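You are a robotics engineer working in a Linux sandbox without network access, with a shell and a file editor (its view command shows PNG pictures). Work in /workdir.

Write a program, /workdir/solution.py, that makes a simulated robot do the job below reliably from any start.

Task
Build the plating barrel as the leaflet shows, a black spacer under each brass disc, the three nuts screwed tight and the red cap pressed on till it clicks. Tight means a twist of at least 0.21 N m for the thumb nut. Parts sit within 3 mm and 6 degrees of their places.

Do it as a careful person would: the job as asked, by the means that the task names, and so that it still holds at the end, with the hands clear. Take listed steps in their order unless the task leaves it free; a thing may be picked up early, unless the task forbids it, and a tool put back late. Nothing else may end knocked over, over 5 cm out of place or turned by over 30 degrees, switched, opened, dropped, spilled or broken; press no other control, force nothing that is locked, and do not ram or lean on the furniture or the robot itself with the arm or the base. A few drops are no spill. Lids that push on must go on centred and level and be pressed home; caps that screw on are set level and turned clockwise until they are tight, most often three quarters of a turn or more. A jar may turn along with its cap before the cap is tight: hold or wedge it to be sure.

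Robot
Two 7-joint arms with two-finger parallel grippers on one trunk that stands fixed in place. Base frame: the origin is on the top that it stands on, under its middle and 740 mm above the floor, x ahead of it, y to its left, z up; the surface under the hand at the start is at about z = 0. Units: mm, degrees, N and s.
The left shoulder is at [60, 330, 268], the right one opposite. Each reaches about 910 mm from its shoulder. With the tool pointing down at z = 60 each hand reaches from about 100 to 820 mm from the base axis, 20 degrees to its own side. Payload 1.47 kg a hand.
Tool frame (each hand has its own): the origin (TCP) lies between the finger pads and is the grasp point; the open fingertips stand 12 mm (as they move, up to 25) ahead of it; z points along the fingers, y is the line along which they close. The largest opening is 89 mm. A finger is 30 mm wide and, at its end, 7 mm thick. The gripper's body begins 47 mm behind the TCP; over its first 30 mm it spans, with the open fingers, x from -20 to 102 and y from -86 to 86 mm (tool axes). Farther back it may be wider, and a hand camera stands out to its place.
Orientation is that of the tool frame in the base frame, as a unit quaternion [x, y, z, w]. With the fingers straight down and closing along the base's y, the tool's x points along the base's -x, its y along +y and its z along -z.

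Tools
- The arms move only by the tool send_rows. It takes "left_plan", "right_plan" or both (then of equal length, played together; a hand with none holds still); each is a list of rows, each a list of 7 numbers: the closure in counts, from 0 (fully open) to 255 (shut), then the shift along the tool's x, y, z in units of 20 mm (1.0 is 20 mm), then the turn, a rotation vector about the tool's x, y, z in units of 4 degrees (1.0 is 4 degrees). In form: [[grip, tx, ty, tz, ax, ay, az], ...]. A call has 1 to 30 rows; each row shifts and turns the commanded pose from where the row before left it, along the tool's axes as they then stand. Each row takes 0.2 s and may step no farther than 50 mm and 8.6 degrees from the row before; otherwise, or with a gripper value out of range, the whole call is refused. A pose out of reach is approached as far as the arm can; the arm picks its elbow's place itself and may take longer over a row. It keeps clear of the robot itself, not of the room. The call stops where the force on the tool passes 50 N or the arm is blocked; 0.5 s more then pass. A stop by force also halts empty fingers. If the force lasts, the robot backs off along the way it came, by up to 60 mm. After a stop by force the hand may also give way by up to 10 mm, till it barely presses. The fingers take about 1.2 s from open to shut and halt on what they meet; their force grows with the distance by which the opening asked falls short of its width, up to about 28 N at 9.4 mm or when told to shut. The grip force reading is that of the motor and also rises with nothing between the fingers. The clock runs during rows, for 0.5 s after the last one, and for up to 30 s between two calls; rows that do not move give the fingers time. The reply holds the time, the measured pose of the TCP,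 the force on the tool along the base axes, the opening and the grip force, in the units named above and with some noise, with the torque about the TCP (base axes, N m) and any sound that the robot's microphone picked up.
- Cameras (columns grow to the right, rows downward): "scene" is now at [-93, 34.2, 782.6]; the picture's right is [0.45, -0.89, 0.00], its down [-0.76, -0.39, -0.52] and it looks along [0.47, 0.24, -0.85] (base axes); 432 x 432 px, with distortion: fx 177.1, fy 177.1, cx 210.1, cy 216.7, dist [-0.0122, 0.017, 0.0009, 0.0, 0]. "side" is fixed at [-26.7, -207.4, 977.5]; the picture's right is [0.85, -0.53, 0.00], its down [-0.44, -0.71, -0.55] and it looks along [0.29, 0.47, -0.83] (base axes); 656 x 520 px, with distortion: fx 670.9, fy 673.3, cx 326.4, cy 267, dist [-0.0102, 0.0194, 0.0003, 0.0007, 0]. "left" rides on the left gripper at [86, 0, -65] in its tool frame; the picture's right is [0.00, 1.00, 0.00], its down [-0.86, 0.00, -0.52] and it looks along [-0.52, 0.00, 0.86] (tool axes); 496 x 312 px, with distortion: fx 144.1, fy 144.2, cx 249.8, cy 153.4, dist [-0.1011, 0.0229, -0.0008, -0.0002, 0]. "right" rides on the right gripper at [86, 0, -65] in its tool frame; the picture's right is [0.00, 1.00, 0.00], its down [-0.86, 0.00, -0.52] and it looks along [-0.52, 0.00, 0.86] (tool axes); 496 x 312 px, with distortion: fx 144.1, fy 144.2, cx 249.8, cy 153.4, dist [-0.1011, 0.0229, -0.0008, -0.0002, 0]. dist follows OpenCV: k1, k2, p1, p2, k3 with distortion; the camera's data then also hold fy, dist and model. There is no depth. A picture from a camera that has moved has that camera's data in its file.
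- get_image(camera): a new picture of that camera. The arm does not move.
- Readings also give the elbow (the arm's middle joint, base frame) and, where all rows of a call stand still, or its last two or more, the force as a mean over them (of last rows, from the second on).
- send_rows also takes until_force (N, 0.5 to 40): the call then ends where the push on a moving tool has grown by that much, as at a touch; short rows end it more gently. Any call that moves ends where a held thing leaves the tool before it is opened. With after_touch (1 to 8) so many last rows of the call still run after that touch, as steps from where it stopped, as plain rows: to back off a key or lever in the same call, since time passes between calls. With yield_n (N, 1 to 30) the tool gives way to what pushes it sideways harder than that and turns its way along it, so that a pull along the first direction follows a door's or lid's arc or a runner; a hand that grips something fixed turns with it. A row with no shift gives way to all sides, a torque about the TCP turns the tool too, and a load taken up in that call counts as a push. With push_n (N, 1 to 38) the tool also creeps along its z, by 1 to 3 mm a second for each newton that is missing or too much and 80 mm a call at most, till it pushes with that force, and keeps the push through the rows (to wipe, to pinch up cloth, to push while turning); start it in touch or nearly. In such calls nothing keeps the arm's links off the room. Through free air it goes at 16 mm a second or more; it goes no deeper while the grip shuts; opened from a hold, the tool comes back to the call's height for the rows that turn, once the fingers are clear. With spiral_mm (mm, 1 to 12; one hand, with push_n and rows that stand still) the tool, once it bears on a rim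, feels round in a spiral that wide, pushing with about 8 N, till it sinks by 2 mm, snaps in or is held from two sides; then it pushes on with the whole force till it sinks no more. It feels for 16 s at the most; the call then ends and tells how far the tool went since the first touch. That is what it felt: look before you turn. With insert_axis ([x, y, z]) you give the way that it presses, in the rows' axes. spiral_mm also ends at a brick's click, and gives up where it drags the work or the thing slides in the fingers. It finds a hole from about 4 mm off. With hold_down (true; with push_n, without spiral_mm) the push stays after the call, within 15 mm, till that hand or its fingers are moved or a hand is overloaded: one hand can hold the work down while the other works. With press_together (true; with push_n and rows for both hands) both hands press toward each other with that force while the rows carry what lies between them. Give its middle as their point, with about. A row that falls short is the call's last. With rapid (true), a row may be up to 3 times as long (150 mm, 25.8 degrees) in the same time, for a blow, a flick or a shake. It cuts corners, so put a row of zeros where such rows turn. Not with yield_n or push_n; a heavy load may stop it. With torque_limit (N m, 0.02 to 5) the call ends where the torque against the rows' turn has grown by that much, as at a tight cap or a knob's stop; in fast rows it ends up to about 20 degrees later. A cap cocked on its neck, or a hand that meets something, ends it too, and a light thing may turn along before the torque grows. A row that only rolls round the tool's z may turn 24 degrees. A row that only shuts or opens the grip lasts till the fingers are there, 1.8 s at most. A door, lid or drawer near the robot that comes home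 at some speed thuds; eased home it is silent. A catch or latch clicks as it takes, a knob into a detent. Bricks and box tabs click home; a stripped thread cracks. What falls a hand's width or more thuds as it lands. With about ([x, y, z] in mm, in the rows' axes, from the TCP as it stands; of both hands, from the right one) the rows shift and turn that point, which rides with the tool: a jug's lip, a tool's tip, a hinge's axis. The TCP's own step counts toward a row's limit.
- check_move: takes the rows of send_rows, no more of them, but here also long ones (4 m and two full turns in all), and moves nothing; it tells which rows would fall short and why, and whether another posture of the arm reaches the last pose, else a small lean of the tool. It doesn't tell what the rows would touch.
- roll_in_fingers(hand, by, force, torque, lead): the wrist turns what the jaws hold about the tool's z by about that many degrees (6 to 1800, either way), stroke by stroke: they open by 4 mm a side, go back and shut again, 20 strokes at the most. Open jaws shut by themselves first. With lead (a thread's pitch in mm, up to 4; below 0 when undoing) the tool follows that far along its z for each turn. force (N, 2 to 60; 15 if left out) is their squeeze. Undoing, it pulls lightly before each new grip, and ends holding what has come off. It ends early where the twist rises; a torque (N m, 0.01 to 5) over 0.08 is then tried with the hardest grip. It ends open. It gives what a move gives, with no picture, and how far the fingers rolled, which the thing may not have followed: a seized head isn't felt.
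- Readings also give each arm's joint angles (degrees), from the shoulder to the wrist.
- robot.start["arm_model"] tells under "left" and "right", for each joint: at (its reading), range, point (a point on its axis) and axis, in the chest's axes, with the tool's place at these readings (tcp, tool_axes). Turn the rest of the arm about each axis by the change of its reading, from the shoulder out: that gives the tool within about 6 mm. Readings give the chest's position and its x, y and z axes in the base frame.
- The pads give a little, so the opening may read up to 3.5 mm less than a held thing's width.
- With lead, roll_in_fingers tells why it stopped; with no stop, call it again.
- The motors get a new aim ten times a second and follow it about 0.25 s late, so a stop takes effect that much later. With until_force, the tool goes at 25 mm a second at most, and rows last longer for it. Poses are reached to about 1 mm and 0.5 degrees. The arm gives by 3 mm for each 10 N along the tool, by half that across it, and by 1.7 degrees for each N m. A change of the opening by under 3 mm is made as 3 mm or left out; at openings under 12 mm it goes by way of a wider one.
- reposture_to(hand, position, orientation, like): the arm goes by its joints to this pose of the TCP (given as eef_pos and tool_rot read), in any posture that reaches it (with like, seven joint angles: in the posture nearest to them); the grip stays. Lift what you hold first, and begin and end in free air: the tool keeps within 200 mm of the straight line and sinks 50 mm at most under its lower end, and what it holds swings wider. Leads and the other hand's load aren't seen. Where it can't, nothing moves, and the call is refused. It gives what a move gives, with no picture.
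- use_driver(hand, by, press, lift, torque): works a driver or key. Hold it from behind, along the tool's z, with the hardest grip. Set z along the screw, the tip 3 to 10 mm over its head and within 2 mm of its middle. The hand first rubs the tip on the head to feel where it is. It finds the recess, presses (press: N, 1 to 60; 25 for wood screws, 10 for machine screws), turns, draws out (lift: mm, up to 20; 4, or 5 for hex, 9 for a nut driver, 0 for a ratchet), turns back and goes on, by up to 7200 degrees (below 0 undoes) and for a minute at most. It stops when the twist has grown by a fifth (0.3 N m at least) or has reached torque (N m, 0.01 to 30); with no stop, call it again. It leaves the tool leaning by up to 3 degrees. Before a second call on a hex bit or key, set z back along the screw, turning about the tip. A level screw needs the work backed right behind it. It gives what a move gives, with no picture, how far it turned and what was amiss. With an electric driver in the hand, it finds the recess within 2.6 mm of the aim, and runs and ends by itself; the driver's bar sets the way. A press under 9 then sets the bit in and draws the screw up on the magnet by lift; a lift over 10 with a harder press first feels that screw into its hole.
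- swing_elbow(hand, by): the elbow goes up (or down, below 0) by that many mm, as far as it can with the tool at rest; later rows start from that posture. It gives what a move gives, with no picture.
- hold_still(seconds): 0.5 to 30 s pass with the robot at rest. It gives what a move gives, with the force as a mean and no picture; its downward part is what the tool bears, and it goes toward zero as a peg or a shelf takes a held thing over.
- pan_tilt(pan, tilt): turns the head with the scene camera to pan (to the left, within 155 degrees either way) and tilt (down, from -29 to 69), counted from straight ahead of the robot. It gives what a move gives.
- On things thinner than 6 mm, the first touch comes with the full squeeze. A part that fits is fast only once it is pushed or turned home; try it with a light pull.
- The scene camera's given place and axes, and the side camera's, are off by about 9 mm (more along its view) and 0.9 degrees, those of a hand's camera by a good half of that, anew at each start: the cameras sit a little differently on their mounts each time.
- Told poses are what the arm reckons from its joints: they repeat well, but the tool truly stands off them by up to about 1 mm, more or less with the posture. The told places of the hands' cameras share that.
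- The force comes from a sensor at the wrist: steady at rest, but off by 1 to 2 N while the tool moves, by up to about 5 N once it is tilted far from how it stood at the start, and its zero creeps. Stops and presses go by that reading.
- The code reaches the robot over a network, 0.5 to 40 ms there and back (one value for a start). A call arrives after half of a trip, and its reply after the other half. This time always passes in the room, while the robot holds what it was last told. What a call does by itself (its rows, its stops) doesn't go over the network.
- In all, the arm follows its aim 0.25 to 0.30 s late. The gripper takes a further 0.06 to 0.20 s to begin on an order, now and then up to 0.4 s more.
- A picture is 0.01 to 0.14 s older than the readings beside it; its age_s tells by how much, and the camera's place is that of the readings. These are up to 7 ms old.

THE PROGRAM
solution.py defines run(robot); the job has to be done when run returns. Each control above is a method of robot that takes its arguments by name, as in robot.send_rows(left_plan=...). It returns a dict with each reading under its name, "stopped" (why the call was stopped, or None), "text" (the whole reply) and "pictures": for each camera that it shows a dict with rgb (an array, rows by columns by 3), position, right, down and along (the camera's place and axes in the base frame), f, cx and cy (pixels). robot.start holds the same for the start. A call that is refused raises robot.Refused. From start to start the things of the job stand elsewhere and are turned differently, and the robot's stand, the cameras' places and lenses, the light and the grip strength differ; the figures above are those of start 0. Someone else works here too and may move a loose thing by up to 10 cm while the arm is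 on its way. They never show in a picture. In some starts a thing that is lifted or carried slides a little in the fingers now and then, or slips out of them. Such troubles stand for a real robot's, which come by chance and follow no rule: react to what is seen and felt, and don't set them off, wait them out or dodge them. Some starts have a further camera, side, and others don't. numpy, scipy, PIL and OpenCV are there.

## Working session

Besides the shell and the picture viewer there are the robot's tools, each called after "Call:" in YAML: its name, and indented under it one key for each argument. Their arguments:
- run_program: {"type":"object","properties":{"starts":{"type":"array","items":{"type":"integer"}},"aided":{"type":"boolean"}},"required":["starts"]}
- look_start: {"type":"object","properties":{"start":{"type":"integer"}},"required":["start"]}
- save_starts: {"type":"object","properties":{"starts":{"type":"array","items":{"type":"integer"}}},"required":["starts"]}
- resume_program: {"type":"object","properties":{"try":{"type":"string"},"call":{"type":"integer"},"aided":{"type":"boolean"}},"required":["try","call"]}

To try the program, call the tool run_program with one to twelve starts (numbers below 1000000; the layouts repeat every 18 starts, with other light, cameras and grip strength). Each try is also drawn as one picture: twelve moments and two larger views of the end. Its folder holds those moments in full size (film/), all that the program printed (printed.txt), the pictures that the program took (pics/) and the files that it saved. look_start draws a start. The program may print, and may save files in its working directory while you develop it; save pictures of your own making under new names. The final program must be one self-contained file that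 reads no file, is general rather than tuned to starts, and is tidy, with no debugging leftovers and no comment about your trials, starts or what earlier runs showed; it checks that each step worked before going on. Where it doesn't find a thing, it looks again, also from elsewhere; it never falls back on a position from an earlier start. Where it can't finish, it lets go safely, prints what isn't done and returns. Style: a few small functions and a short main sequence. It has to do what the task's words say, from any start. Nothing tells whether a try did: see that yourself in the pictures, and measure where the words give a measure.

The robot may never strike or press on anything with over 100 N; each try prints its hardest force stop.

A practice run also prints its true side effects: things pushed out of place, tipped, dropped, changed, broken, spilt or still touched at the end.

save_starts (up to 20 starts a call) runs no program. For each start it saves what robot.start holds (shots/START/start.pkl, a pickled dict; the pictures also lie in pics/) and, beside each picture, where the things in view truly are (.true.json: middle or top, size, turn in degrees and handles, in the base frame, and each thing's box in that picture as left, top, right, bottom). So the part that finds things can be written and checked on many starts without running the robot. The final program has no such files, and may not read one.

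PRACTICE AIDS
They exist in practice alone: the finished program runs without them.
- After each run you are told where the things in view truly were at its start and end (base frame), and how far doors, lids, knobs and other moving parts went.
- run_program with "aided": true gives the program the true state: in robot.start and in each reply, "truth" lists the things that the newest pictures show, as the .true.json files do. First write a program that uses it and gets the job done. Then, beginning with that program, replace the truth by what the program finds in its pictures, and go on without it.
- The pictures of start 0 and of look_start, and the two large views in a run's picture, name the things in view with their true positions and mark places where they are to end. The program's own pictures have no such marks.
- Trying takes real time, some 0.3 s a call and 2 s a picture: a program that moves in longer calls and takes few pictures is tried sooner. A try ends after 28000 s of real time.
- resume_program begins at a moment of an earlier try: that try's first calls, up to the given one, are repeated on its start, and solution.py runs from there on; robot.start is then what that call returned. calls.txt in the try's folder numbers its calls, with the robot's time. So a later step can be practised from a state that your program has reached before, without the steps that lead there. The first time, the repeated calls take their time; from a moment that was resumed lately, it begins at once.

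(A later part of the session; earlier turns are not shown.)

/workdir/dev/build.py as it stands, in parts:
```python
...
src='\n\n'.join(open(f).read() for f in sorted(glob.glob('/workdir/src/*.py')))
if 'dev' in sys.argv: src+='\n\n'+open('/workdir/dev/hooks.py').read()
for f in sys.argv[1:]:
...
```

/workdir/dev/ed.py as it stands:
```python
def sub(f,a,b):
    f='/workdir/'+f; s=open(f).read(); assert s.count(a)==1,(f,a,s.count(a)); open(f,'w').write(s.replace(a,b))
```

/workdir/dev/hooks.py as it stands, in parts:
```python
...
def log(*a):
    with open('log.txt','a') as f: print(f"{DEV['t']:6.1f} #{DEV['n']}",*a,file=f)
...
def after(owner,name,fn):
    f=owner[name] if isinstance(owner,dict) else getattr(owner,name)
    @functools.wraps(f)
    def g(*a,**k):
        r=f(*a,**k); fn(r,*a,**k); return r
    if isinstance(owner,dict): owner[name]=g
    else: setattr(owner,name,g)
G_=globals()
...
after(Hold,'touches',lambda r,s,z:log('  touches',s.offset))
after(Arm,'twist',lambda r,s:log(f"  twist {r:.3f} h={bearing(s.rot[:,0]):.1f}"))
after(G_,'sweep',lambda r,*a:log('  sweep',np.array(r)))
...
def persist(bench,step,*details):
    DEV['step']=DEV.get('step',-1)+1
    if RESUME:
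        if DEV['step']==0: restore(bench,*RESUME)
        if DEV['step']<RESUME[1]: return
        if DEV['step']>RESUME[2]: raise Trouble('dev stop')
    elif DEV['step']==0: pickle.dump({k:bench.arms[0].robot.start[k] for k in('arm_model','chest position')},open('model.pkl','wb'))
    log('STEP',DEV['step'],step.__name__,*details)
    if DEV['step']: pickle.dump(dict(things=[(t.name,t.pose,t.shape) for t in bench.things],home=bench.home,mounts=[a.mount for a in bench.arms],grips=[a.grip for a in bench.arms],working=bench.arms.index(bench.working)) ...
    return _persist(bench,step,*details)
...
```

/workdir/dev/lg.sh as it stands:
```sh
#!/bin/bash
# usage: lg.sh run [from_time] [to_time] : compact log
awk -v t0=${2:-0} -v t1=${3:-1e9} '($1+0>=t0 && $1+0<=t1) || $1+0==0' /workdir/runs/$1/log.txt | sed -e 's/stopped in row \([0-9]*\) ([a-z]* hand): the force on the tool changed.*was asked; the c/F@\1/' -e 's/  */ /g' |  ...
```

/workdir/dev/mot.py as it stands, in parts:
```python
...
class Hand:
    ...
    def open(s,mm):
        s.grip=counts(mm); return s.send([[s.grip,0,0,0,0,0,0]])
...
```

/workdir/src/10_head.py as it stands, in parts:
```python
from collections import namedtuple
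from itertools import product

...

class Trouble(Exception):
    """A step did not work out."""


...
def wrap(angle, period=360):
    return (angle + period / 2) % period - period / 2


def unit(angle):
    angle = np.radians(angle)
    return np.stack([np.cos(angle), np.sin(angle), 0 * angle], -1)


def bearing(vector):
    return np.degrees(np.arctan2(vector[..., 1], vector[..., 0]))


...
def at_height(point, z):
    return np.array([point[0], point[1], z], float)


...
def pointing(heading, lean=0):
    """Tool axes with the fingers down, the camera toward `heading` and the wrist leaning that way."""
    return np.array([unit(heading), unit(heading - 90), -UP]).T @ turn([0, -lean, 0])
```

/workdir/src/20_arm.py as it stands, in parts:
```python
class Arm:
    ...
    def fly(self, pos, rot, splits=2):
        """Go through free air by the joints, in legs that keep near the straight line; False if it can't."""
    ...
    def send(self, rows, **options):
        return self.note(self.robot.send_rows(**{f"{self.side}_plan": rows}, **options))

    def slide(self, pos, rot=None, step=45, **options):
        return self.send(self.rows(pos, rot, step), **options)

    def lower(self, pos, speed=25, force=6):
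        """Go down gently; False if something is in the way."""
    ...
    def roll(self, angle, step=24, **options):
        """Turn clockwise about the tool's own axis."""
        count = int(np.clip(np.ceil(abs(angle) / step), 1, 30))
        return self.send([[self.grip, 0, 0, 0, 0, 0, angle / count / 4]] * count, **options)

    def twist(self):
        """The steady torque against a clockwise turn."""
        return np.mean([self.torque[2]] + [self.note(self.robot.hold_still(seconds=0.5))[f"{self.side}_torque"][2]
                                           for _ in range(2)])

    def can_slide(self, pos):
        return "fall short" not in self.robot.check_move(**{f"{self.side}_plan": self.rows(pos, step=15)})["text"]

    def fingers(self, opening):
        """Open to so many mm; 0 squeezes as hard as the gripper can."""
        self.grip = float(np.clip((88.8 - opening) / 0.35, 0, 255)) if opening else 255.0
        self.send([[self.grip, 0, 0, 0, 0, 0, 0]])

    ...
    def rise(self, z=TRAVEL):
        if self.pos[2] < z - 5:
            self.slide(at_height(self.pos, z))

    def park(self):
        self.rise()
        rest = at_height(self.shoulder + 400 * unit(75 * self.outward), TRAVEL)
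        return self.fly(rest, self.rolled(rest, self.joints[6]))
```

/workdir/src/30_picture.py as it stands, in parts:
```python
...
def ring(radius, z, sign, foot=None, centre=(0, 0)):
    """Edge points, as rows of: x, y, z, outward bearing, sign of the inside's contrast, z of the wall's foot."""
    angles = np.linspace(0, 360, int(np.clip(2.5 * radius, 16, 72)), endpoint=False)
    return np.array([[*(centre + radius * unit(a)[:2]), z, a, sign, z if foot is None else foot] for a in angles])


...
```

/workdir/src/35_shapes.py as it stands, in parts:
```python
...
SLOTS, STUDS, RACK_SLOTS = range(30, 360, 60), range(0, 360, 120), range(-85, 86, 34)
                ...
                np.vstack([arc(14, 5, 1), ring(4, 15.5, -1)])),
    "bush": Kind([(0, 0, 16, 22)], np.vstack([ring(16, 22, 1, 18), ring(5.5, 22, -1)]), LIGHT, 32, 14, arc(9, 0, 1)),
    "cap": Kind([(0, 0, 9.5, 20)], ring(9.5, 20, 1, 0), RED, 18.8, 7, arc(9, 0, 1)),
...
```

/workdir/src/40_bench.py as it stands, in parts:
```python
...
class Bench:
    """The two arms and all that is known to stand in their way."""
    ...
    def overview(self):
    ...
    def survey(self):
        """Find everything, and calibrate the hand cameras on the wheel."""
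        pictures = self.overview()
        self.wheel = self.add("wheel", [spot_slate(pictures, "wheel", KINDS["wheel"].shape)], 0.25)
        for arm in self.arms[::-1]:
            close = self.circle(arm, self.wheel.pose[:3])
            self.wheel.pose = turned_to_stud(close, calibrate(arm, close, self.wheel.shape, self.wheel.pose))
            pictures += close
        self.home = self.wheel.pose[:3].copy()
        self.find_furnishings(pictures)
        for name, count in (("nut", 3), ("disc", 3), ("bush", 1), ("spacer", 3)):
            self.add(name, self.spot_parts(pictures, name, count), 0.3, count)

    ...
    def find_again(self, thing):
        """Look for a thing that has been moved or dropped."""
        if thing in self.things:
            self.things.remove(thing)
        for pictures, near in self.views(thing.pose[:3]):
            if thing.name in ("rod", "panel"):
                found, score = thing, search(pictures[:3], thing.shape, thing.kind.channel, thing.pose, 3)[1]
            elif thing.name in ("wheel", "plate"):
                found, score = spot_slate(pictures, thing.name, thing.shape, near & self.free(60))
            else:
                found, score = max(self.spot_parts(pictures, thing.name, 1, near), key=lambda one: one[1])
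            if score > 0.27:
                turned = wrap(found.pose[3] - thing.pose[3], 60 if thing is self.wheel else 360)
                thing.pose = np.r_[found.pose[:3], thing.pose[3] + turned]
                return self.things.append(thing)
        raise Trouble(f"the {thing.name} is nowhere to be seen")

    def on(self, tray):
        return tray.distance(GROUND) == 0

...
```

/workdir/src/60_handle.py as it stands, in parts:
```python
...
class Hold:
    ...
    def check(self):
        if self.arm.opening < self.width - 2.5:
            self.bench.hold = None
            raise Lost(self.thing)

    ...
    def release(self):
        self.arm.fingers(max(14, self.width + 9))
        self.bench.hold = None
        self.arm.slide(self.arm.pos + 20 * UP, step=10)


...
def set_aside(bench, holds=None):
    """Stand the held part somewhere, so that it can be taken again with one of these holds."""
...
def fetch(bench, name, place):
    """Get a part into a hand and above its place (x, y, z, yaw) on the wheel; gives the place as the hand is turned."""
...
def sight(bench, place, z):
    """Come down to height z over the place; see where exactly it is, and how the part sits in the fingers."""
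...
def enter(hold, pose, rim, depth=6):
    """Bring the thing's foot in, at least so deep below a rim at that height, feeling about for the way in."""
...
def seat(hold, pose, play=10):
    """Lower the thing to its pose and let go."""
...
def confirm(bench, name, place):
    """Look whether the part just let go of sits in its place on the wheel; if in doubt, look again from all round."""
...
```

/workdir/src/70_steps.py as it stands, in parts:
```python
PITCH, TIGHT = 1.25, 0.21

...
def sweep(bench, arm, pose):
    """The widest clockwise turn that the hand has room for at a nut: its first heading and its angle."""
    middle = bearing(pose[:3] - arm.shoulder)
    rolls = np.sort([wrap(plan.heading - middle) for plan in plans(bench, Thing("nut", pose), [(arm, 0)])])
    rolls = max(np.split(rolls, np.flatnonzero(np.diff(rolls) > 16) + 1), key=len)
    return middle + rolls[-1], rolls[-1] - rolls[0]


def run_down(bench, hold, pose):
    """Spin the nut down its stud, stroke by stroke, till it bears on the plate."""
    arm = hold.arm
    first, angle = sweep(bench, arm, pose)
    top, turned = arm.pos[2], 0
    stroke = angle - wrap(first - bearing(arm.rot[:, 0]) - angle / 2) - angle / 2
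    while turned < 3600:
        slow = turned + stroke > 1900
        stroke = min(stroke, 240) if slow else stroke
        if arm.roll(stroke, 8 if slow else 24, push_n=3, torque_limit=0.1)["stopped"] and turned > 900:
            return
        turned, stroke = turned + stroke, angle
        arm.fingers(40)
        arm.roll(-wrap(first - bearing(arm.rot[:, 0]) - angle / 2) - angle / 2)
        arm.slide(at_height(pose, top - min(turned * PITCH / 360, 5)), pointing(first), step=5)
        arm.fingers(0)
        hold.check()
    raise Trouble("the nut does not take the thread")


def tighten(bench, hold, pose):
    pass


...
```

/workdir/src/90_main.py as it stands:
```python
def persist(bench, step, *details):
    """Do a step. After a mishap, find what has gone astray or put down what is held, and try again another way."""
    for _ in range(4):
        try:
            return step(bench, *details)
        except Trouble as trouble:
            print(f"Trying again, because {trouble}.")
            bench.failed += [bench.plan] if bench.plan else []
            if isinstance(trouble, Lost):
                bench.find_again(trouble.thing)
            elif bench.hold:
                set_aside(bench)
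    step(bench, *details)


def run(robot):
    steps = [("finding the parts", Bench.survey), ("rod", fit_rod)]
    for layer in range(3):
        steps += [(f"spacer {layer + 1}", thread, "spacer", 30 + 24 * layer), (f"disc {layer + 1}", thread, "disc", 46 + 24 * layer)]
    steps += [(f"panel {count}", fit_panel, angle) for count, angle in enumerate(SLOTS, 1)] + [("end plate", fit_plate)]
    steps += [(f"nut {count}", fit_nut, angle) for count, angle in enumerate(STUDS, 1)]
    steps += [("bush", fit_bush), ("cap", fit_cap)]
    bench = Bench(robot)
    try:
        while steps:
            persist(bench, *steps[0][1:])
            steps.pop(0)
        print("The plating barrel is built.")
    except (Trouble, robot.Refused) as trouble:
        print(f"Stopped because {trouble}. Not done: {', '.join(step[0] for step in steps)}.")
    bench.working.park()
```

Call:
resume_program:
  try: "028_start13"
  call: 483
  aided: true

```text
start 13: the program ran to its end; ended at 718 s after 65 calls; force stops 0; side effects: none; picture: runs/030_start13/film.png
truly, at the start (base frame, mm): barrel gear wheel middle [211.0, -166.0, 65.0], turned 89.0 degrees; punched panel middle [136.0, 39.0, 53.0], turned -110.0 degrees; punched panel middle [168.0, 27.0, 53.0], turned -110.0 degrees; punched panel middle [200.0, 16.0, 53.0], turned -110.0 degrees; punched panel middle [232.0, 4.0, 53.0], turned -110.0 degrees; punched panel middle [264.0, -8.0, 53.0], turned -110.0 degrees; punched panel middle [296.0, -19.0, 53.0], turned -110.0 degrees; contact rod middle [360.0, -334.0, 74.0], turned -92.0 degrees; spacer middle [407.0, -62.0, 8.0], turned 72.0 degrees; contact disc middle [145.0, -489.0, 4.0], turned 87.0 degrees; spacer middle [361.0, -119.0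, 8.0], turned 10.0 degrees; contact disc middle [433.0, -330.0, 4.0], turned -6.0 degrees; spacer middle [396.0, -176.0, 8.0], turned 130.0 degrees; contact disc middle [363.0, -243.0, 4.0], turned 14.0 degrees; end plate middle [465.0, 174.0, 12.0], turned -179.0 degrees; bearing bush middle [427.0, -113.0, 11.0], turned 113.0 degrees
truly, at the end (base frame, mm): barrel gear wheel middle [182.0, -160.0, 65.0], turned 74.0 degrees; punched panel middle [219.0, -124.0, 61.0], turned 134.0 degrees; punched panel middle [170.0, -109.0, 61.0], turned -166.0 degrees; contact rod middle [182.0, -160.0, 82.0], turned -61.0 degrees; end plate middle [182.0, -160.0, 119.0], turned 74.0 degrees; bearing bush middle [427.0, -113.0, 11.0], turned 113.0 degrees; thumb nut middle [140.0, -116.0, 125.0], turned -93.0 degrees; thumb nut middle [292.0, -499.0, 26.0], turned -92.0 degrees; thumb nut middle [354.0, -502.0, 26.0], turned -92.0 degrees; rod cap middle [356.0, -446.0, 28.0], turned -92.0 degrees; large masking plug middle [232.0, -700.0, 29.0], turned -90.0 degrees; small masking plug middle [274.0, -700.0, 29.0], turned -90.0 degrees; large masking plug middle [316.0, -700.0, 29.0], turned -90.0 degrees; plug holder middle [295.0, -700.0, 11.0], turned -90.0 degrees; valve body middle [260.0, -860.0, 32.0], turned -90.0 degrees; small masking plug middle [358.0, -700.0, 29.0], turned -90.0 degrees
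truly, parts that move: floor fan vanes turns from 0 (shut) to 180 (open) degrees: 0 at the start, 0 to 0 on the way, 0 at the end
Stopped because dev. Not done: finding the parts, rod, spacer 1, disc 1, spacer 2, disc 2, spacer 3, disc 3, panel 1, panel 2, panel 3, panel 4, panel 5, panel 6, end plate, nut 1, nut 2, nut 3, bush, cap.
```

```bash
cd /workdir; dev/lg.sh 030_start13
```

```text
 0.0 #0 sweep [210. 300.]
 0.0 #1 start wheel [ 211. -166. 89.] nut [ 159. -135. -66.] F [0.2 1.3 0.6] T [0.01, 0.01, 0.0] z 146.2 h 163 op 30.0 0
 668.7 #5 open wheel [ 211. -166. 89.] nut [ 159. -135. -66.] F [-0.2 -0.5 0.7] T [0.08, -0.02, 0.0] z 147.3 h 170 op 40.3 668.7
 671.3 #8 push wheel [ 211. -166. 89.] nut [ 159. -134. -67.] F [-1.4 -5.2 6.1] T [-0.04, 0.07, -0.03] z 147.4 h 170 op 29.3 671.3
 675.1 #10 roll 2 None wheel [ 211. -165. 88.] nut [ 159. -132. -91.] F [-0.4 -1.8 6.8] T [0.02, 0.07, 0.38] z 146.7 h 139 op 30.0 675.1
 678.9 #12 roll 2 None wheel [ 211. -165. 87.] nut [ 159. -132. -92.] F [ 0.3 -0.1 4.7] T [0.05, 0.17, 0.24] z 144.8 h 107 op 30.0 678.9
 681.1 #14 roll 4 None wheel [ 211. -165. 87.] nut [ 159. -132. -93.] F [0.2 1. 5.9] T [0.06, 0.09, 0.36] z 143.4 h 75 op 29.5 681.1
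 682.5 #16 roll 8 None wheel [ 210. -167. 83.] nut [ 162. -131. -98.] F [0.3 1.2 2.7] T [0.21, 0.04, 0.37] z 141.8 h 43 op 29.5 682.5
 683.5 #18 roll 16 None wheel [ 207. -177. 73.] nut [ 165. -132. -110.] F [ 1. -0.2 6. ] T [-0.04, -0.07, 0.41] z 141.4 h 11 op 29.5 683.5
 688.7 #22 open wheel [ 206. -177. 73.] nut [ 165. -132. -110.] F [ 0.4 -0.6 0.8] T [0.08, 0.05, 0.0] z 146.0 h 169 op 40.3 688.7
 691.5 #25 push wheel [ 206. -178. 73.] nut [ 164. -134. -109.] F [-1. 0.4 4.7] T [0.31, 0.0, -0.02] z 146.5 h 169 op 29.5 691.5
 694.5 #27 lim 0.4 False wheel [ 204. -183. 69.] nut [ 165. -136. -114.] F [ 2.7 -0.7 6.6] T [0.1, -0.12, 0.36] z 144.8 h 138 op 30.0 694.5
 695.3 #29 back wheel [ 204. -183. 70.] nut [ 165. -136. -114.] F [2.9 0. 5.8] T [-0.06, 0.1, -0.12] z 144.8 h 139 op 30.0 695.3
 696.4 #30 ! r [ 160.2 -132.9 144.5] F [ 0.5 -1.2 1.5] T [0.18, -0.01, -0.22] op 30.0 TORQUE
 696.4 #31 lim 0.35 True wheel [ 203. -183. 70.] nut [ 164. -136. -113.] F [ 0.5 -1.2 1.5] T [0.18, -0.01, -0.22] z 144.5 h 136 op 30.0 696.4
 697.2 #33 back wheel [ 203. -183. 70.] nut [ 164. -136. -113.] F [-2. -3. 5.9] T [0.06, 0.08, -0.26] z 144.5 h 137 op 30.0 697.2
 698.2 #34 ! r [ 159.7 -132.5 144.1] F [ 0.3 -1.1 1.1] T [0.02, 0.09, -0.24] op 30.0 TORQUE
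 698.2 #35 lim 0.3 True wheel [ 203. -183. 70.] nut [ 164. -136. -113.] F [ 0.3 -1.1 1.1] T [0.02, 0.09, -0.24] z 144.1 h 135 op 30.0 698.2
 699.0 #37 back wheel [ 203. -183. 70.] nut [ 164. -136. -113.] F [-1.6 -2.4 5.3] T [-0.02, 0.07, -0.27] z 144.1 h 136 op 30.0 699.0
 700.0 #38 ! r [ 159.7 -132.1 143.9] F [ 0.4 -1.4 1.4] T [-0.03, 0.12, -0.22] op 30.0 TORQUE
 700.0 #39 lim 0.25 True wheel [ 203. -183. 70.] nut [ 164. -136. -113.] F [ 0.4 -1.4 1.4] T [-0.03, 0.12, -0.22] z 143.9 h 135 op 30.0 700.0
 700.8 #41 back wheel [ 203. -183. 70.] nut [ 164. -136. -113.] F [-2.1 -2.9 5.5] T [0.03, 0.07, -0.3] z 143.8 h 136 op 30.0 700.8
 705.5 #45 open wheel [ 201. -183. 71.] nut [ 161. -137. -112.] F [ 0.2 -0.6 0.7] T [0.09, 0.02, 0.0] z 147.2 h 10 op 40.1 705.5
 707.5 #48 undo wheel [ 200. -181. 70.] nut [ 161. -134. -113.] F [-1. -5.5 4.9] T [-0.09, 0.08, -0.24] z 147.0 h 13 op 29.5 707.5
 708.3 #50 undo wheel [ 201. -180. 71.] nut [ 161. -134. -111.] F [ 3.1 -4. 4.6] T [0.25, 0.06, -0.14] z 146.9 h 16 op 29.5 708.3
 709.1 #52 undo wheel [ 201. -180. 71.] nut [ 161. -134. -110.] F [ 0.1 -4.3 6.7] T [0.03, 0.03, -0.39] z 146.8 h 19 op 29.5 709.1
 710.0 #54 undo wheel [ 201. -180. 71.] nut [ 161. -134. -107.] F [-0.2 -3.5 6.8] T [0.07, 0.02, -0.39] z 146.8 h 22 op 29.5 710.0
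 710.9 #56 undo wheel [ 201. -180. 71.] nut [ 161. -134. -104.] F [-0.5 -4.3 6.8] T [0.1, 0.05, -0.29] z 146.8 h 25 op 29.5 710.9
 711.7 #58 undo wheel [ 201. -180. 71.] nut [ 161. -134. -101.] F [ 0.2 -2. 3.7] T [0.07, 0.09, -0.2] z 146.8 h 28 op 29.5 711.7
 712.5 #60 undo wheel [ 201. -180. 71.] nut [ 161. -134. -98.] F [ 0. -4.1 6. ] T [0.13, 0.13, -0.22] z 146.8 h 31 op 29.5 712.5
 713.3 #62 undo wheel [ 201. -179. 71.] nut [ 161. -133. -95.] F [-1.1 -3.2 5.8] T [-0.07, -0.05, -0.17] z 146.8 h 34 op 29.5 713.3
 713.3 #62 TROUBLE dev ['<module>', 'run', 'run', 'persist']
 714.6 #63 ! r [ 159.1 -134.9 260.2] F [ 0.2 -0.6 0.6] T [0.09, 0.03, 0.01] op 0.0 LEFT
 718.5 #65 end cpu 1.258006427
```

```bash
cd /workdir && grep -h -i -o "heard[^|]\{0,60\}" runs/01[4-9]*/printed.txt | sort | uniq -c | head -5; cd dev && cat > /tmp/e.py <<'E'
import sys; sys.path.insert(0,'/workdir/dev')
from ed import sub
s=open('/workdir/src/70_steps.py').read()
a=s.index('def run_down')
s=s[:a]+'''def tighten(arm, rest):
    """Turn slowly and bear down, so that the barrel cannot turn along; gives the twist that the nut has taken."""
    arm.send([[arm.grip, 0, 0, 0, 0, 0, 0]] * 4, push_n=6)
    twists = [0]
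    while len(twists) < 7 and min(twists[-2:]) < TIGHT:
        arm.roll(12, 2, push_n=6)
        twists.append(arm.torque[2] - rest)
    return min(twists[-2:])


def screw(bench, hold, pose):
    """Spin the nut down its stud, stroke by stroke, till it bears on the plate; then turn it tight."""
    arm, top, turned, seated = hold.arm, hold.arm.pos[2], 0, False
    first, angle = sweep(bench, arm, pose)
    while turned < 3600:
        if seated:
            twist = tighten(arm, rest)
            if twist >= TIGHT:
                return
            seated = twist > 0.1
        else:
            room = angle / 2 - wrap(first - bearing(arm.rot[:, 0]) - angle / 2)
            stroke, step = (min(room, 240), 8) if turned + room > 1900 else (room, 24)
            seated = arm.roll(stroke, step, push_n=3, torque_limit=0.1)["stopped"] and turned > 900
        arm.fingers(40)
        back = angle / 2 + wrap(first - bearing(arm.rot[:, 0]) - angle / 2)
        turned += back if turned else stroke
        arm.roll(-back)
        arm.slide(at_height(pose, top - min(turned * PITCH / 360, 5)), pointing(first), step=5)
        rest = arm.torque[2]
        arm.fingers(0)
        hold.check()
    raise GiveUp("the nut does not get tight")


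def fit_nut(bench, angle):
    place = fetch(bench, "nut", (*61.5 * unit(angle)[:2], 117.5, 0))
    hold = bench.hold
    pose = enter(hold, sight(bench, place, 215), 129.5, 2.8)
    try:
        screw(bench, hold, pose)
    finally:
        hold.release()
    hold.arm.rise(215)
    hold.arm.fly(hold.arm.pos, pointing(pose[3]))
    confirm(bench, "nut", place)


def fit_bush(bench):
    place = fetch(bench, "bush", (0, 0, 119.5, 0))
    seat(bench.hold, enter(bench.hold, enter(bench.hold, sight(bench, place, 225), 147), 131))
    confirm(bench, "bush", place)


def fit_cap(bench):
    """Push the cap on; if it has not clicked by then, press on its top with the shut fingers."""
    place = fetch(bench, "cap", (0, 0, 142, 0))
    hold, arm = bench.hold, bench.hold.arm
    arm.heard = ""
    pose = enter(hold, sight(bench, place, 225), 147, 2.8)
    hold.lower(pose, 134, 7, 15)
    hold.release()
    if "snap" not in arm.heard:
        arm.fingers(0)
        arm.lower(at_height(pose, 175), 7, 30)
    if "snap" not in arm.heard:
        raise GiveUp("the cap does not click")
    confirm(bench, "cap", place)
'''
s=s.replace('PITCH, TIGHT = 1.25, 0.21','PITCH = 1.25\nTIGHT = 0.26  # N m, with a margin over the 0.21 asked for')
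open('/workdir/src/70_steps.py','w').write(s)
sub('src/35_shapes.py','ring(16, 22, 1, 18)','ring(16, 22, 1, 12)')
sub('src/10_head.py','''class Trouble(Exception):
    """A step did not work out."""
''','''class GiveUp(Exception):
    """The job cannot go on."""


class Trouble(Exception):
    """A step did not work out, but may be tried again."""
''')
sub('src/40_bench.py','raise Trouble(f"the {thing.name} is nowhere to be seen")','raise GiveUp(f"the {thing.name} is nowhere to be seen")')
s=open('/workdir/src/20_arm.py').read()
a=s.index('    def twist'); b=s.index('    def can_slide')
open('/workdir/src/20_arm.py','w').write(s[:a]+s[b:])
open('/workdir/src/90_main.py','w').write('''def persist(bench, step, *details):
    """Do a step. After a mishap, find what has gone astray or put down what is held, and try again another way."""
    mishap = None
    for _ in range(6):
        try:
            if isinstance(mishap, Lost):
                bench.find_again(mishap.thing)
            elif mishap and bench.hold:
                set_aside(bench)
            return step(bench, *details)
        except Trouble as trouble:
            print(f"Trouble: {trouble}.")
            bench.failed += [bench.plan] if bench.plan else []
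            mishap = trouble
    raise GiveUp(mishap)


def let_go(bench):
    """Put down what is held: in a free place, or else on whatever is below."""
    with suppress(Trouble):
        set_aside(bench)
    if bench.hold:
        with suppress(Trouble):
            bench.hold.lower(bench.hold.pose(), 0, 25, 4)
        bench.hold.release()


def run(robot):
    steps = [("finding the parts", Bench.survey), ("rod", fit_rod)]
    for layer in range(3):
        steps += [(f"spacer {layer + 1}", thread, "spacer", 30 + 24 * layer), (f"disc {layer + 1}", thread, "disc", 46 + 24 * layer)]
    steps += [(f"panel {count}", fit_panel, angle) for count, angle in enumerate(SLOTS, 1)] + [("end plate", fit_plate)]
    steps += [(f"nut {count}", fit_nut, angle) for count, angle in enumerate(STUDS, 1)]
    steps += [("bush", fit_bush), ("cap", fit_cap)]
    bench = Bench(robot)
    try:
        while steps:
            persist(bench, *steps[0][1:])
            steps.pop(0)
        print("The plating barrel is built.")
    except (GiveUp, robot.Refused) as reason:
        print(f"Stopped because {reason}. Not done: {', '.join(step[0] for step in steps)}.")
        if bench.hold:
            let_go(bench)
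    bench.working.park()
''')
sub('src/10_head.py','from itertools','from contextlib import suppress\nfrom itertools')
sub('src/40_bench.py','''        pictures = self.overview()
        self.wheel = self.add''','''        del self.things[3:]
        pictures = self.overview()
        self.wheel = self.add''')
sub('dev/hooks.py','''after(Arm,'twist',lambda r,s:log(f"  twist {r:.3f} h={bearing(s.rot[:,0]):.1f}"))''','''after(G_,'tighten',lambda r,a,rest:log(f"  tighten {r:.2f} rest {rest:.2f} z {a.pos[2]:.1f}"))''')
sub('dev/hooks.py',"raise Trouble('dev stop')","raise GiveUp('dev stop')")
E
python3 /tmp/e.py; grep -rn -i "snap" ../runs/0*/printed.txt | head -3 | cut -c1-300
```

```text
      1 heard': 'snap'}
../runs/003_start0/printed.txt:45:snap 0 [479.4 400.1 249.6] [ 0.08696709  0.98762625 -0.01199546  0.12995082]
../runs/003_start0/printed.txt:46:snap 1 [479.7 299.8 250.2] [ 0.17303201  0.97618061 -0.02200407  0.12902387]
../runs/003_start0/printed.txt:47:snap 2 [440.7 380.3 170.2] [ 0.08697608  0.98772841 -0.01399615  0.12896454]
```

```bash
cd /workdir && ls && wc -l src/* && cat dev/build.py && cat src/10_head.py src/20_arm.py
```

```text
__pycache__
dev
mont.py
pics
runs
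shots
solution.py
src
start0
truth.py
view
   58 src/10_head.py
  118 src/20_arm.py
  152 src/30_picture.py
   72 src/35_shapes.py
  215 src/40_bench.py
   71 src/50_plan.py
  219 src/60_handle.py
  117 src/70_steps.py
   45 src/90_main.py
 1067 total
import glob,sys
src='\n\n'.join(open(f).read() for f in sorted(glob.glob('/workdir/src/*.py')))
if 'dev' in sys.argv: src+='\n\n'+open('/workdir/dev/hooks.py').read()
for f in sys.argv[1:]:
    if f.startswith('resume='):
        r=f[7:].split(':'); src+=f"\nRESUME=({r[0]!r},{r[1]},{r[2] if len(r)>2 else 99})\n"
        print([l for l in open(f'/workdir/runs/{r[0]}/log.txt') if f' STEP {r[1]} ' in l])
    if f.endswith('.py'): src+='\n\n'+open(f).read()
open('/workdir/solution.py','w').write(src)
from collections import namedtuple
from contextlib import suppress
from itertools import product

import cv2
import numpy as np
from scipy.ndimage import map_coordinates
from scipy.optimize import least_squares
from scipy.spatial.transform import Rotation

UP = np.array([0.0, 0.0, 1.0])
TRAVEL = 290


class GiveUp(Exception):
    """The job cannot go on."""


class Trouble(Exception):
    """A step did not work out, but may be tried again."""


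class Lost(Trouble):
    """A thing is not where it was thought to be."""

    def __init__(self, thing):
        super().__init__(f"the {thing.name} is not where it should be")
        self.thing = thing


def wrap(angle, period=360):
    return (angle + period / 2) % period - period / 2


def unit(angle):
    angle = np.radians(angle)
    return np.stack([np.cos(angle), np.sin(angle), 0 * angle], -1)


def bearing(vector):
    return np.degrees(np.arctan2(vector[..., 1], vector[..., 0]))


def flat(vector):
    return np.hypot(vector[..., 0], vector[..., 1])


def at_height(point, z):
    return np.array([point[0], point[1], z], float)


def turn(vector):
    return Rotation.from_rotvec(vector, degrees=True).as_matrix()


def pointing(heading, lean=0):
    """Tool axes with the fingers down, the camera toward `heading` and the wrist leaning that way."""
    return np.array([unit(heading), unit(heading - 90), -UP]).T @ turn([0, -lean, 0])
class Arm:
    """One arm: its latest readings, its kinematics and its plain moves."""

    def __init__(self, robot, side):
        model, chest = robot.start["arm_model"][side], np.array(robot.start["chest position"])
        self.robot, self.side, self.grip, self.heard = robot, side, 0.0, ""
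        self.zero, self.limits, self.axes = (np.array(model[key], float) for key in ("at", "range", "axis"))
        self.pivots, self.tcp = model["point"] + chest, model["tcp"] + chest
        self.tool, self.shoulder = np.array(model["tool_axes"]).T, self.pivots[0]
        self.outward = np.sign(self.shoulder[1])
        self.mount = np.zeros(6)
        self.note(robot.start)

    def note(self, reply):
        self.pos, quat, self.joints, self.opening, self.force, self.torque = (
            np.array(reply[f"{self.side}_{key}"], float)
            for key in ("eef_pos", "tool_rot", "joint angles", "opening", "contact_force", "torque"))
        self.rot = Rotation.from_quat(quat).as_matrix()
        self.heard += reply.get("heard") or ""
        return reply

    def forward(self, joints):
        rot, shift = np.eye(3), np.zeros(3)
        for pivot, step in zip(self.pivots, turn(self.axes * (joints - self.zero)[:, None])):
            rot, shift = rot @ step, shift + rot @ (pivot - step @ pivot)
        return rot @ self.tcp + shift, rot @ self.tool

    def posture(self, pos, rot):
        """Elbow-up joint angles for a tool pose, or None."""
        wrist = pos - 247 * rot[:, 2] - self.shoulder
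        upper, fore, span = 297.7, 351.2, np.hypot(flat(wrist) - 76, wrist[2])
        if not 130 < span < 645:
            return None
        rise = np.arctan2(wrist[2], flat(wrist) - 76) + np.arccos((upper**2 + span**2 - fore**2) / (2 * upper * span))
        lift = 79.8 - np.degrees(rise)
        bend = 202.9 - np.degrees(np.arccos((upper**2 + fore**2 - span**2) / (2 * upper * fore)))
        roll = self.outward * wrap(bearing(rot[:, 0]) - bearing(wrist))
        low, high = self.limits[:, 0] + 1.5, self.limits[:, 1] - 1.5
        seed = np.clip([-self.outward * bearing(wrist), lift, 0, bend, 0, 180 - bend - lift, roll], low + 1, high - 1)

        def miss(joints):
            there, axes = self.forward(joints)
            return np.r_[there - pos, 200 * (axes - rot).ravel(), 0.01 * joints[2]]

        found = least_squares(miss, seed, bounds=(low, high), max_nfev=30, xtol=1e-4)
        return found.x if np.linalg.norm(found.fun[:12]) < 1 else None

    def rolled(self, pos, roll):
        """Upright tool axes at a place, with the last joint at about `roll`."""
        return pointing(bearing(pos - self.shoulder) + self.outward * np.clip(roll, -150, 150))

    def fly(self, pos, rot, splits=2):
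        """Go through free air by the joints, in legs that keep near the straight line; False if it can't."""
        goal = self.posture(pos, rot)
        if goal is None:
            return False
        via, middle = (self.pos + pos) / 2, self.forward((self.joints + goal) / 2)[0]
        if splits and (np.linalg.norm(middle - via) > 170 or middle[0] > max(pos[0], self.pos[0], 440) + 10):
            out = via - self.shoulder
            via = via + unit(bearing(out)) * max(0, 230 - flat(out))
            if self.fly(via, self.rolled(via, (self.joints[6] + goal[6]) / 2), splits - 1):
                return self.fly(pos, rot, splits - 1)
        try:
            reply = self.note(self.robot.reposture_to(
                hand=self.side, position=pos.tolist(), like=goal.tolist(),
                orientation=Rotation.from_matrix(rot).as_quat().tolist()))
        except self.robot.Refused:
            return False
        return not reply["stopped"]

    def rows(self, pos, rot=None, step=45):
        """Rows of at most `step` mm along the straight line to a pose."""
        spin = np.zeros(3) if rot is None else Rotation.from_matrix(self.rot.T @ rot).as_rotvec(degrees=True)
        way = self.rot.T @ (pos - self.pos)
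        count = int(np.clip(np.ceil(max(np.linalg.norm(way) / step, np.linalg.norm(spin) / 8)), 1, 30))
        return [[self.grip, *(way @ turn(spin * i / count) / count / 20).tolist(), *(spin / count / 4).tolist()]
                for i in range(count)]

    def send(self, rows, **options):
        return self.note(self.robot.send_rows(**{f"{self.side}_plan": rows}, **options))

    def slide(self, pos, rot=None, step=45, **options):
        return self.send(self.rows(pos, rot, step), **options)

    def lower(self, pos, speed=25, force=6):
        """Go down gently; False if something is in the way."""
        for _ in range(6):
            way = pos - self.pos
            if self.slide(self.pos + way * min(1, 6 * speed / np.linalg.norm(way)), step=speed / 5, until_force=force)["stopped"]:
                return False
            if self.pos[2] < pos[2] + 2:
                return True
        raise Trouble(f"the {self.side} arm does not get down far enough")

    def roll(self, angle, step=24, **options):
        """Turn clockwise about the tool's own axis."""
        count = int(np.clip(np.ceil(abs(angle) / step), 1, 30))
        return self.send([[self.grip, 0, 0, 0, 0, 0, angle / count / 4]] * count, **options)

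    def can_slide(self, pos):
        return "fall short" not in self.robot.check_move(**{f"{self.side}_plan": self.rows(pos, step=15)})["text"]

    def fingers(self, opening):
        """Open to so many mm; 0 squeezes as hard as the gripper can."""
        self.grip = float(np.clip((88.8 - opening) / 0.35, 0, 255)) if opening else 255.0
        self.send([[self.grip, 0, 0, 0, 0, 0, 0]])

    def look(self):
        return Picture(self, self.robot.get_image(camera=self.side)["pictures"][self.side])

    def rise(self, z=TRAVEL):
        if self.pos[2] < z - 5:
            self.slide(at_height(self.pos, z))

    def park(self):
        self.rise()
        rest = at_height(self.shoulder + 400 * unit(75 * self.outward), TRAVEL)
        return self.fly(rest, self.rolled(rest, self.joints[6]))
```

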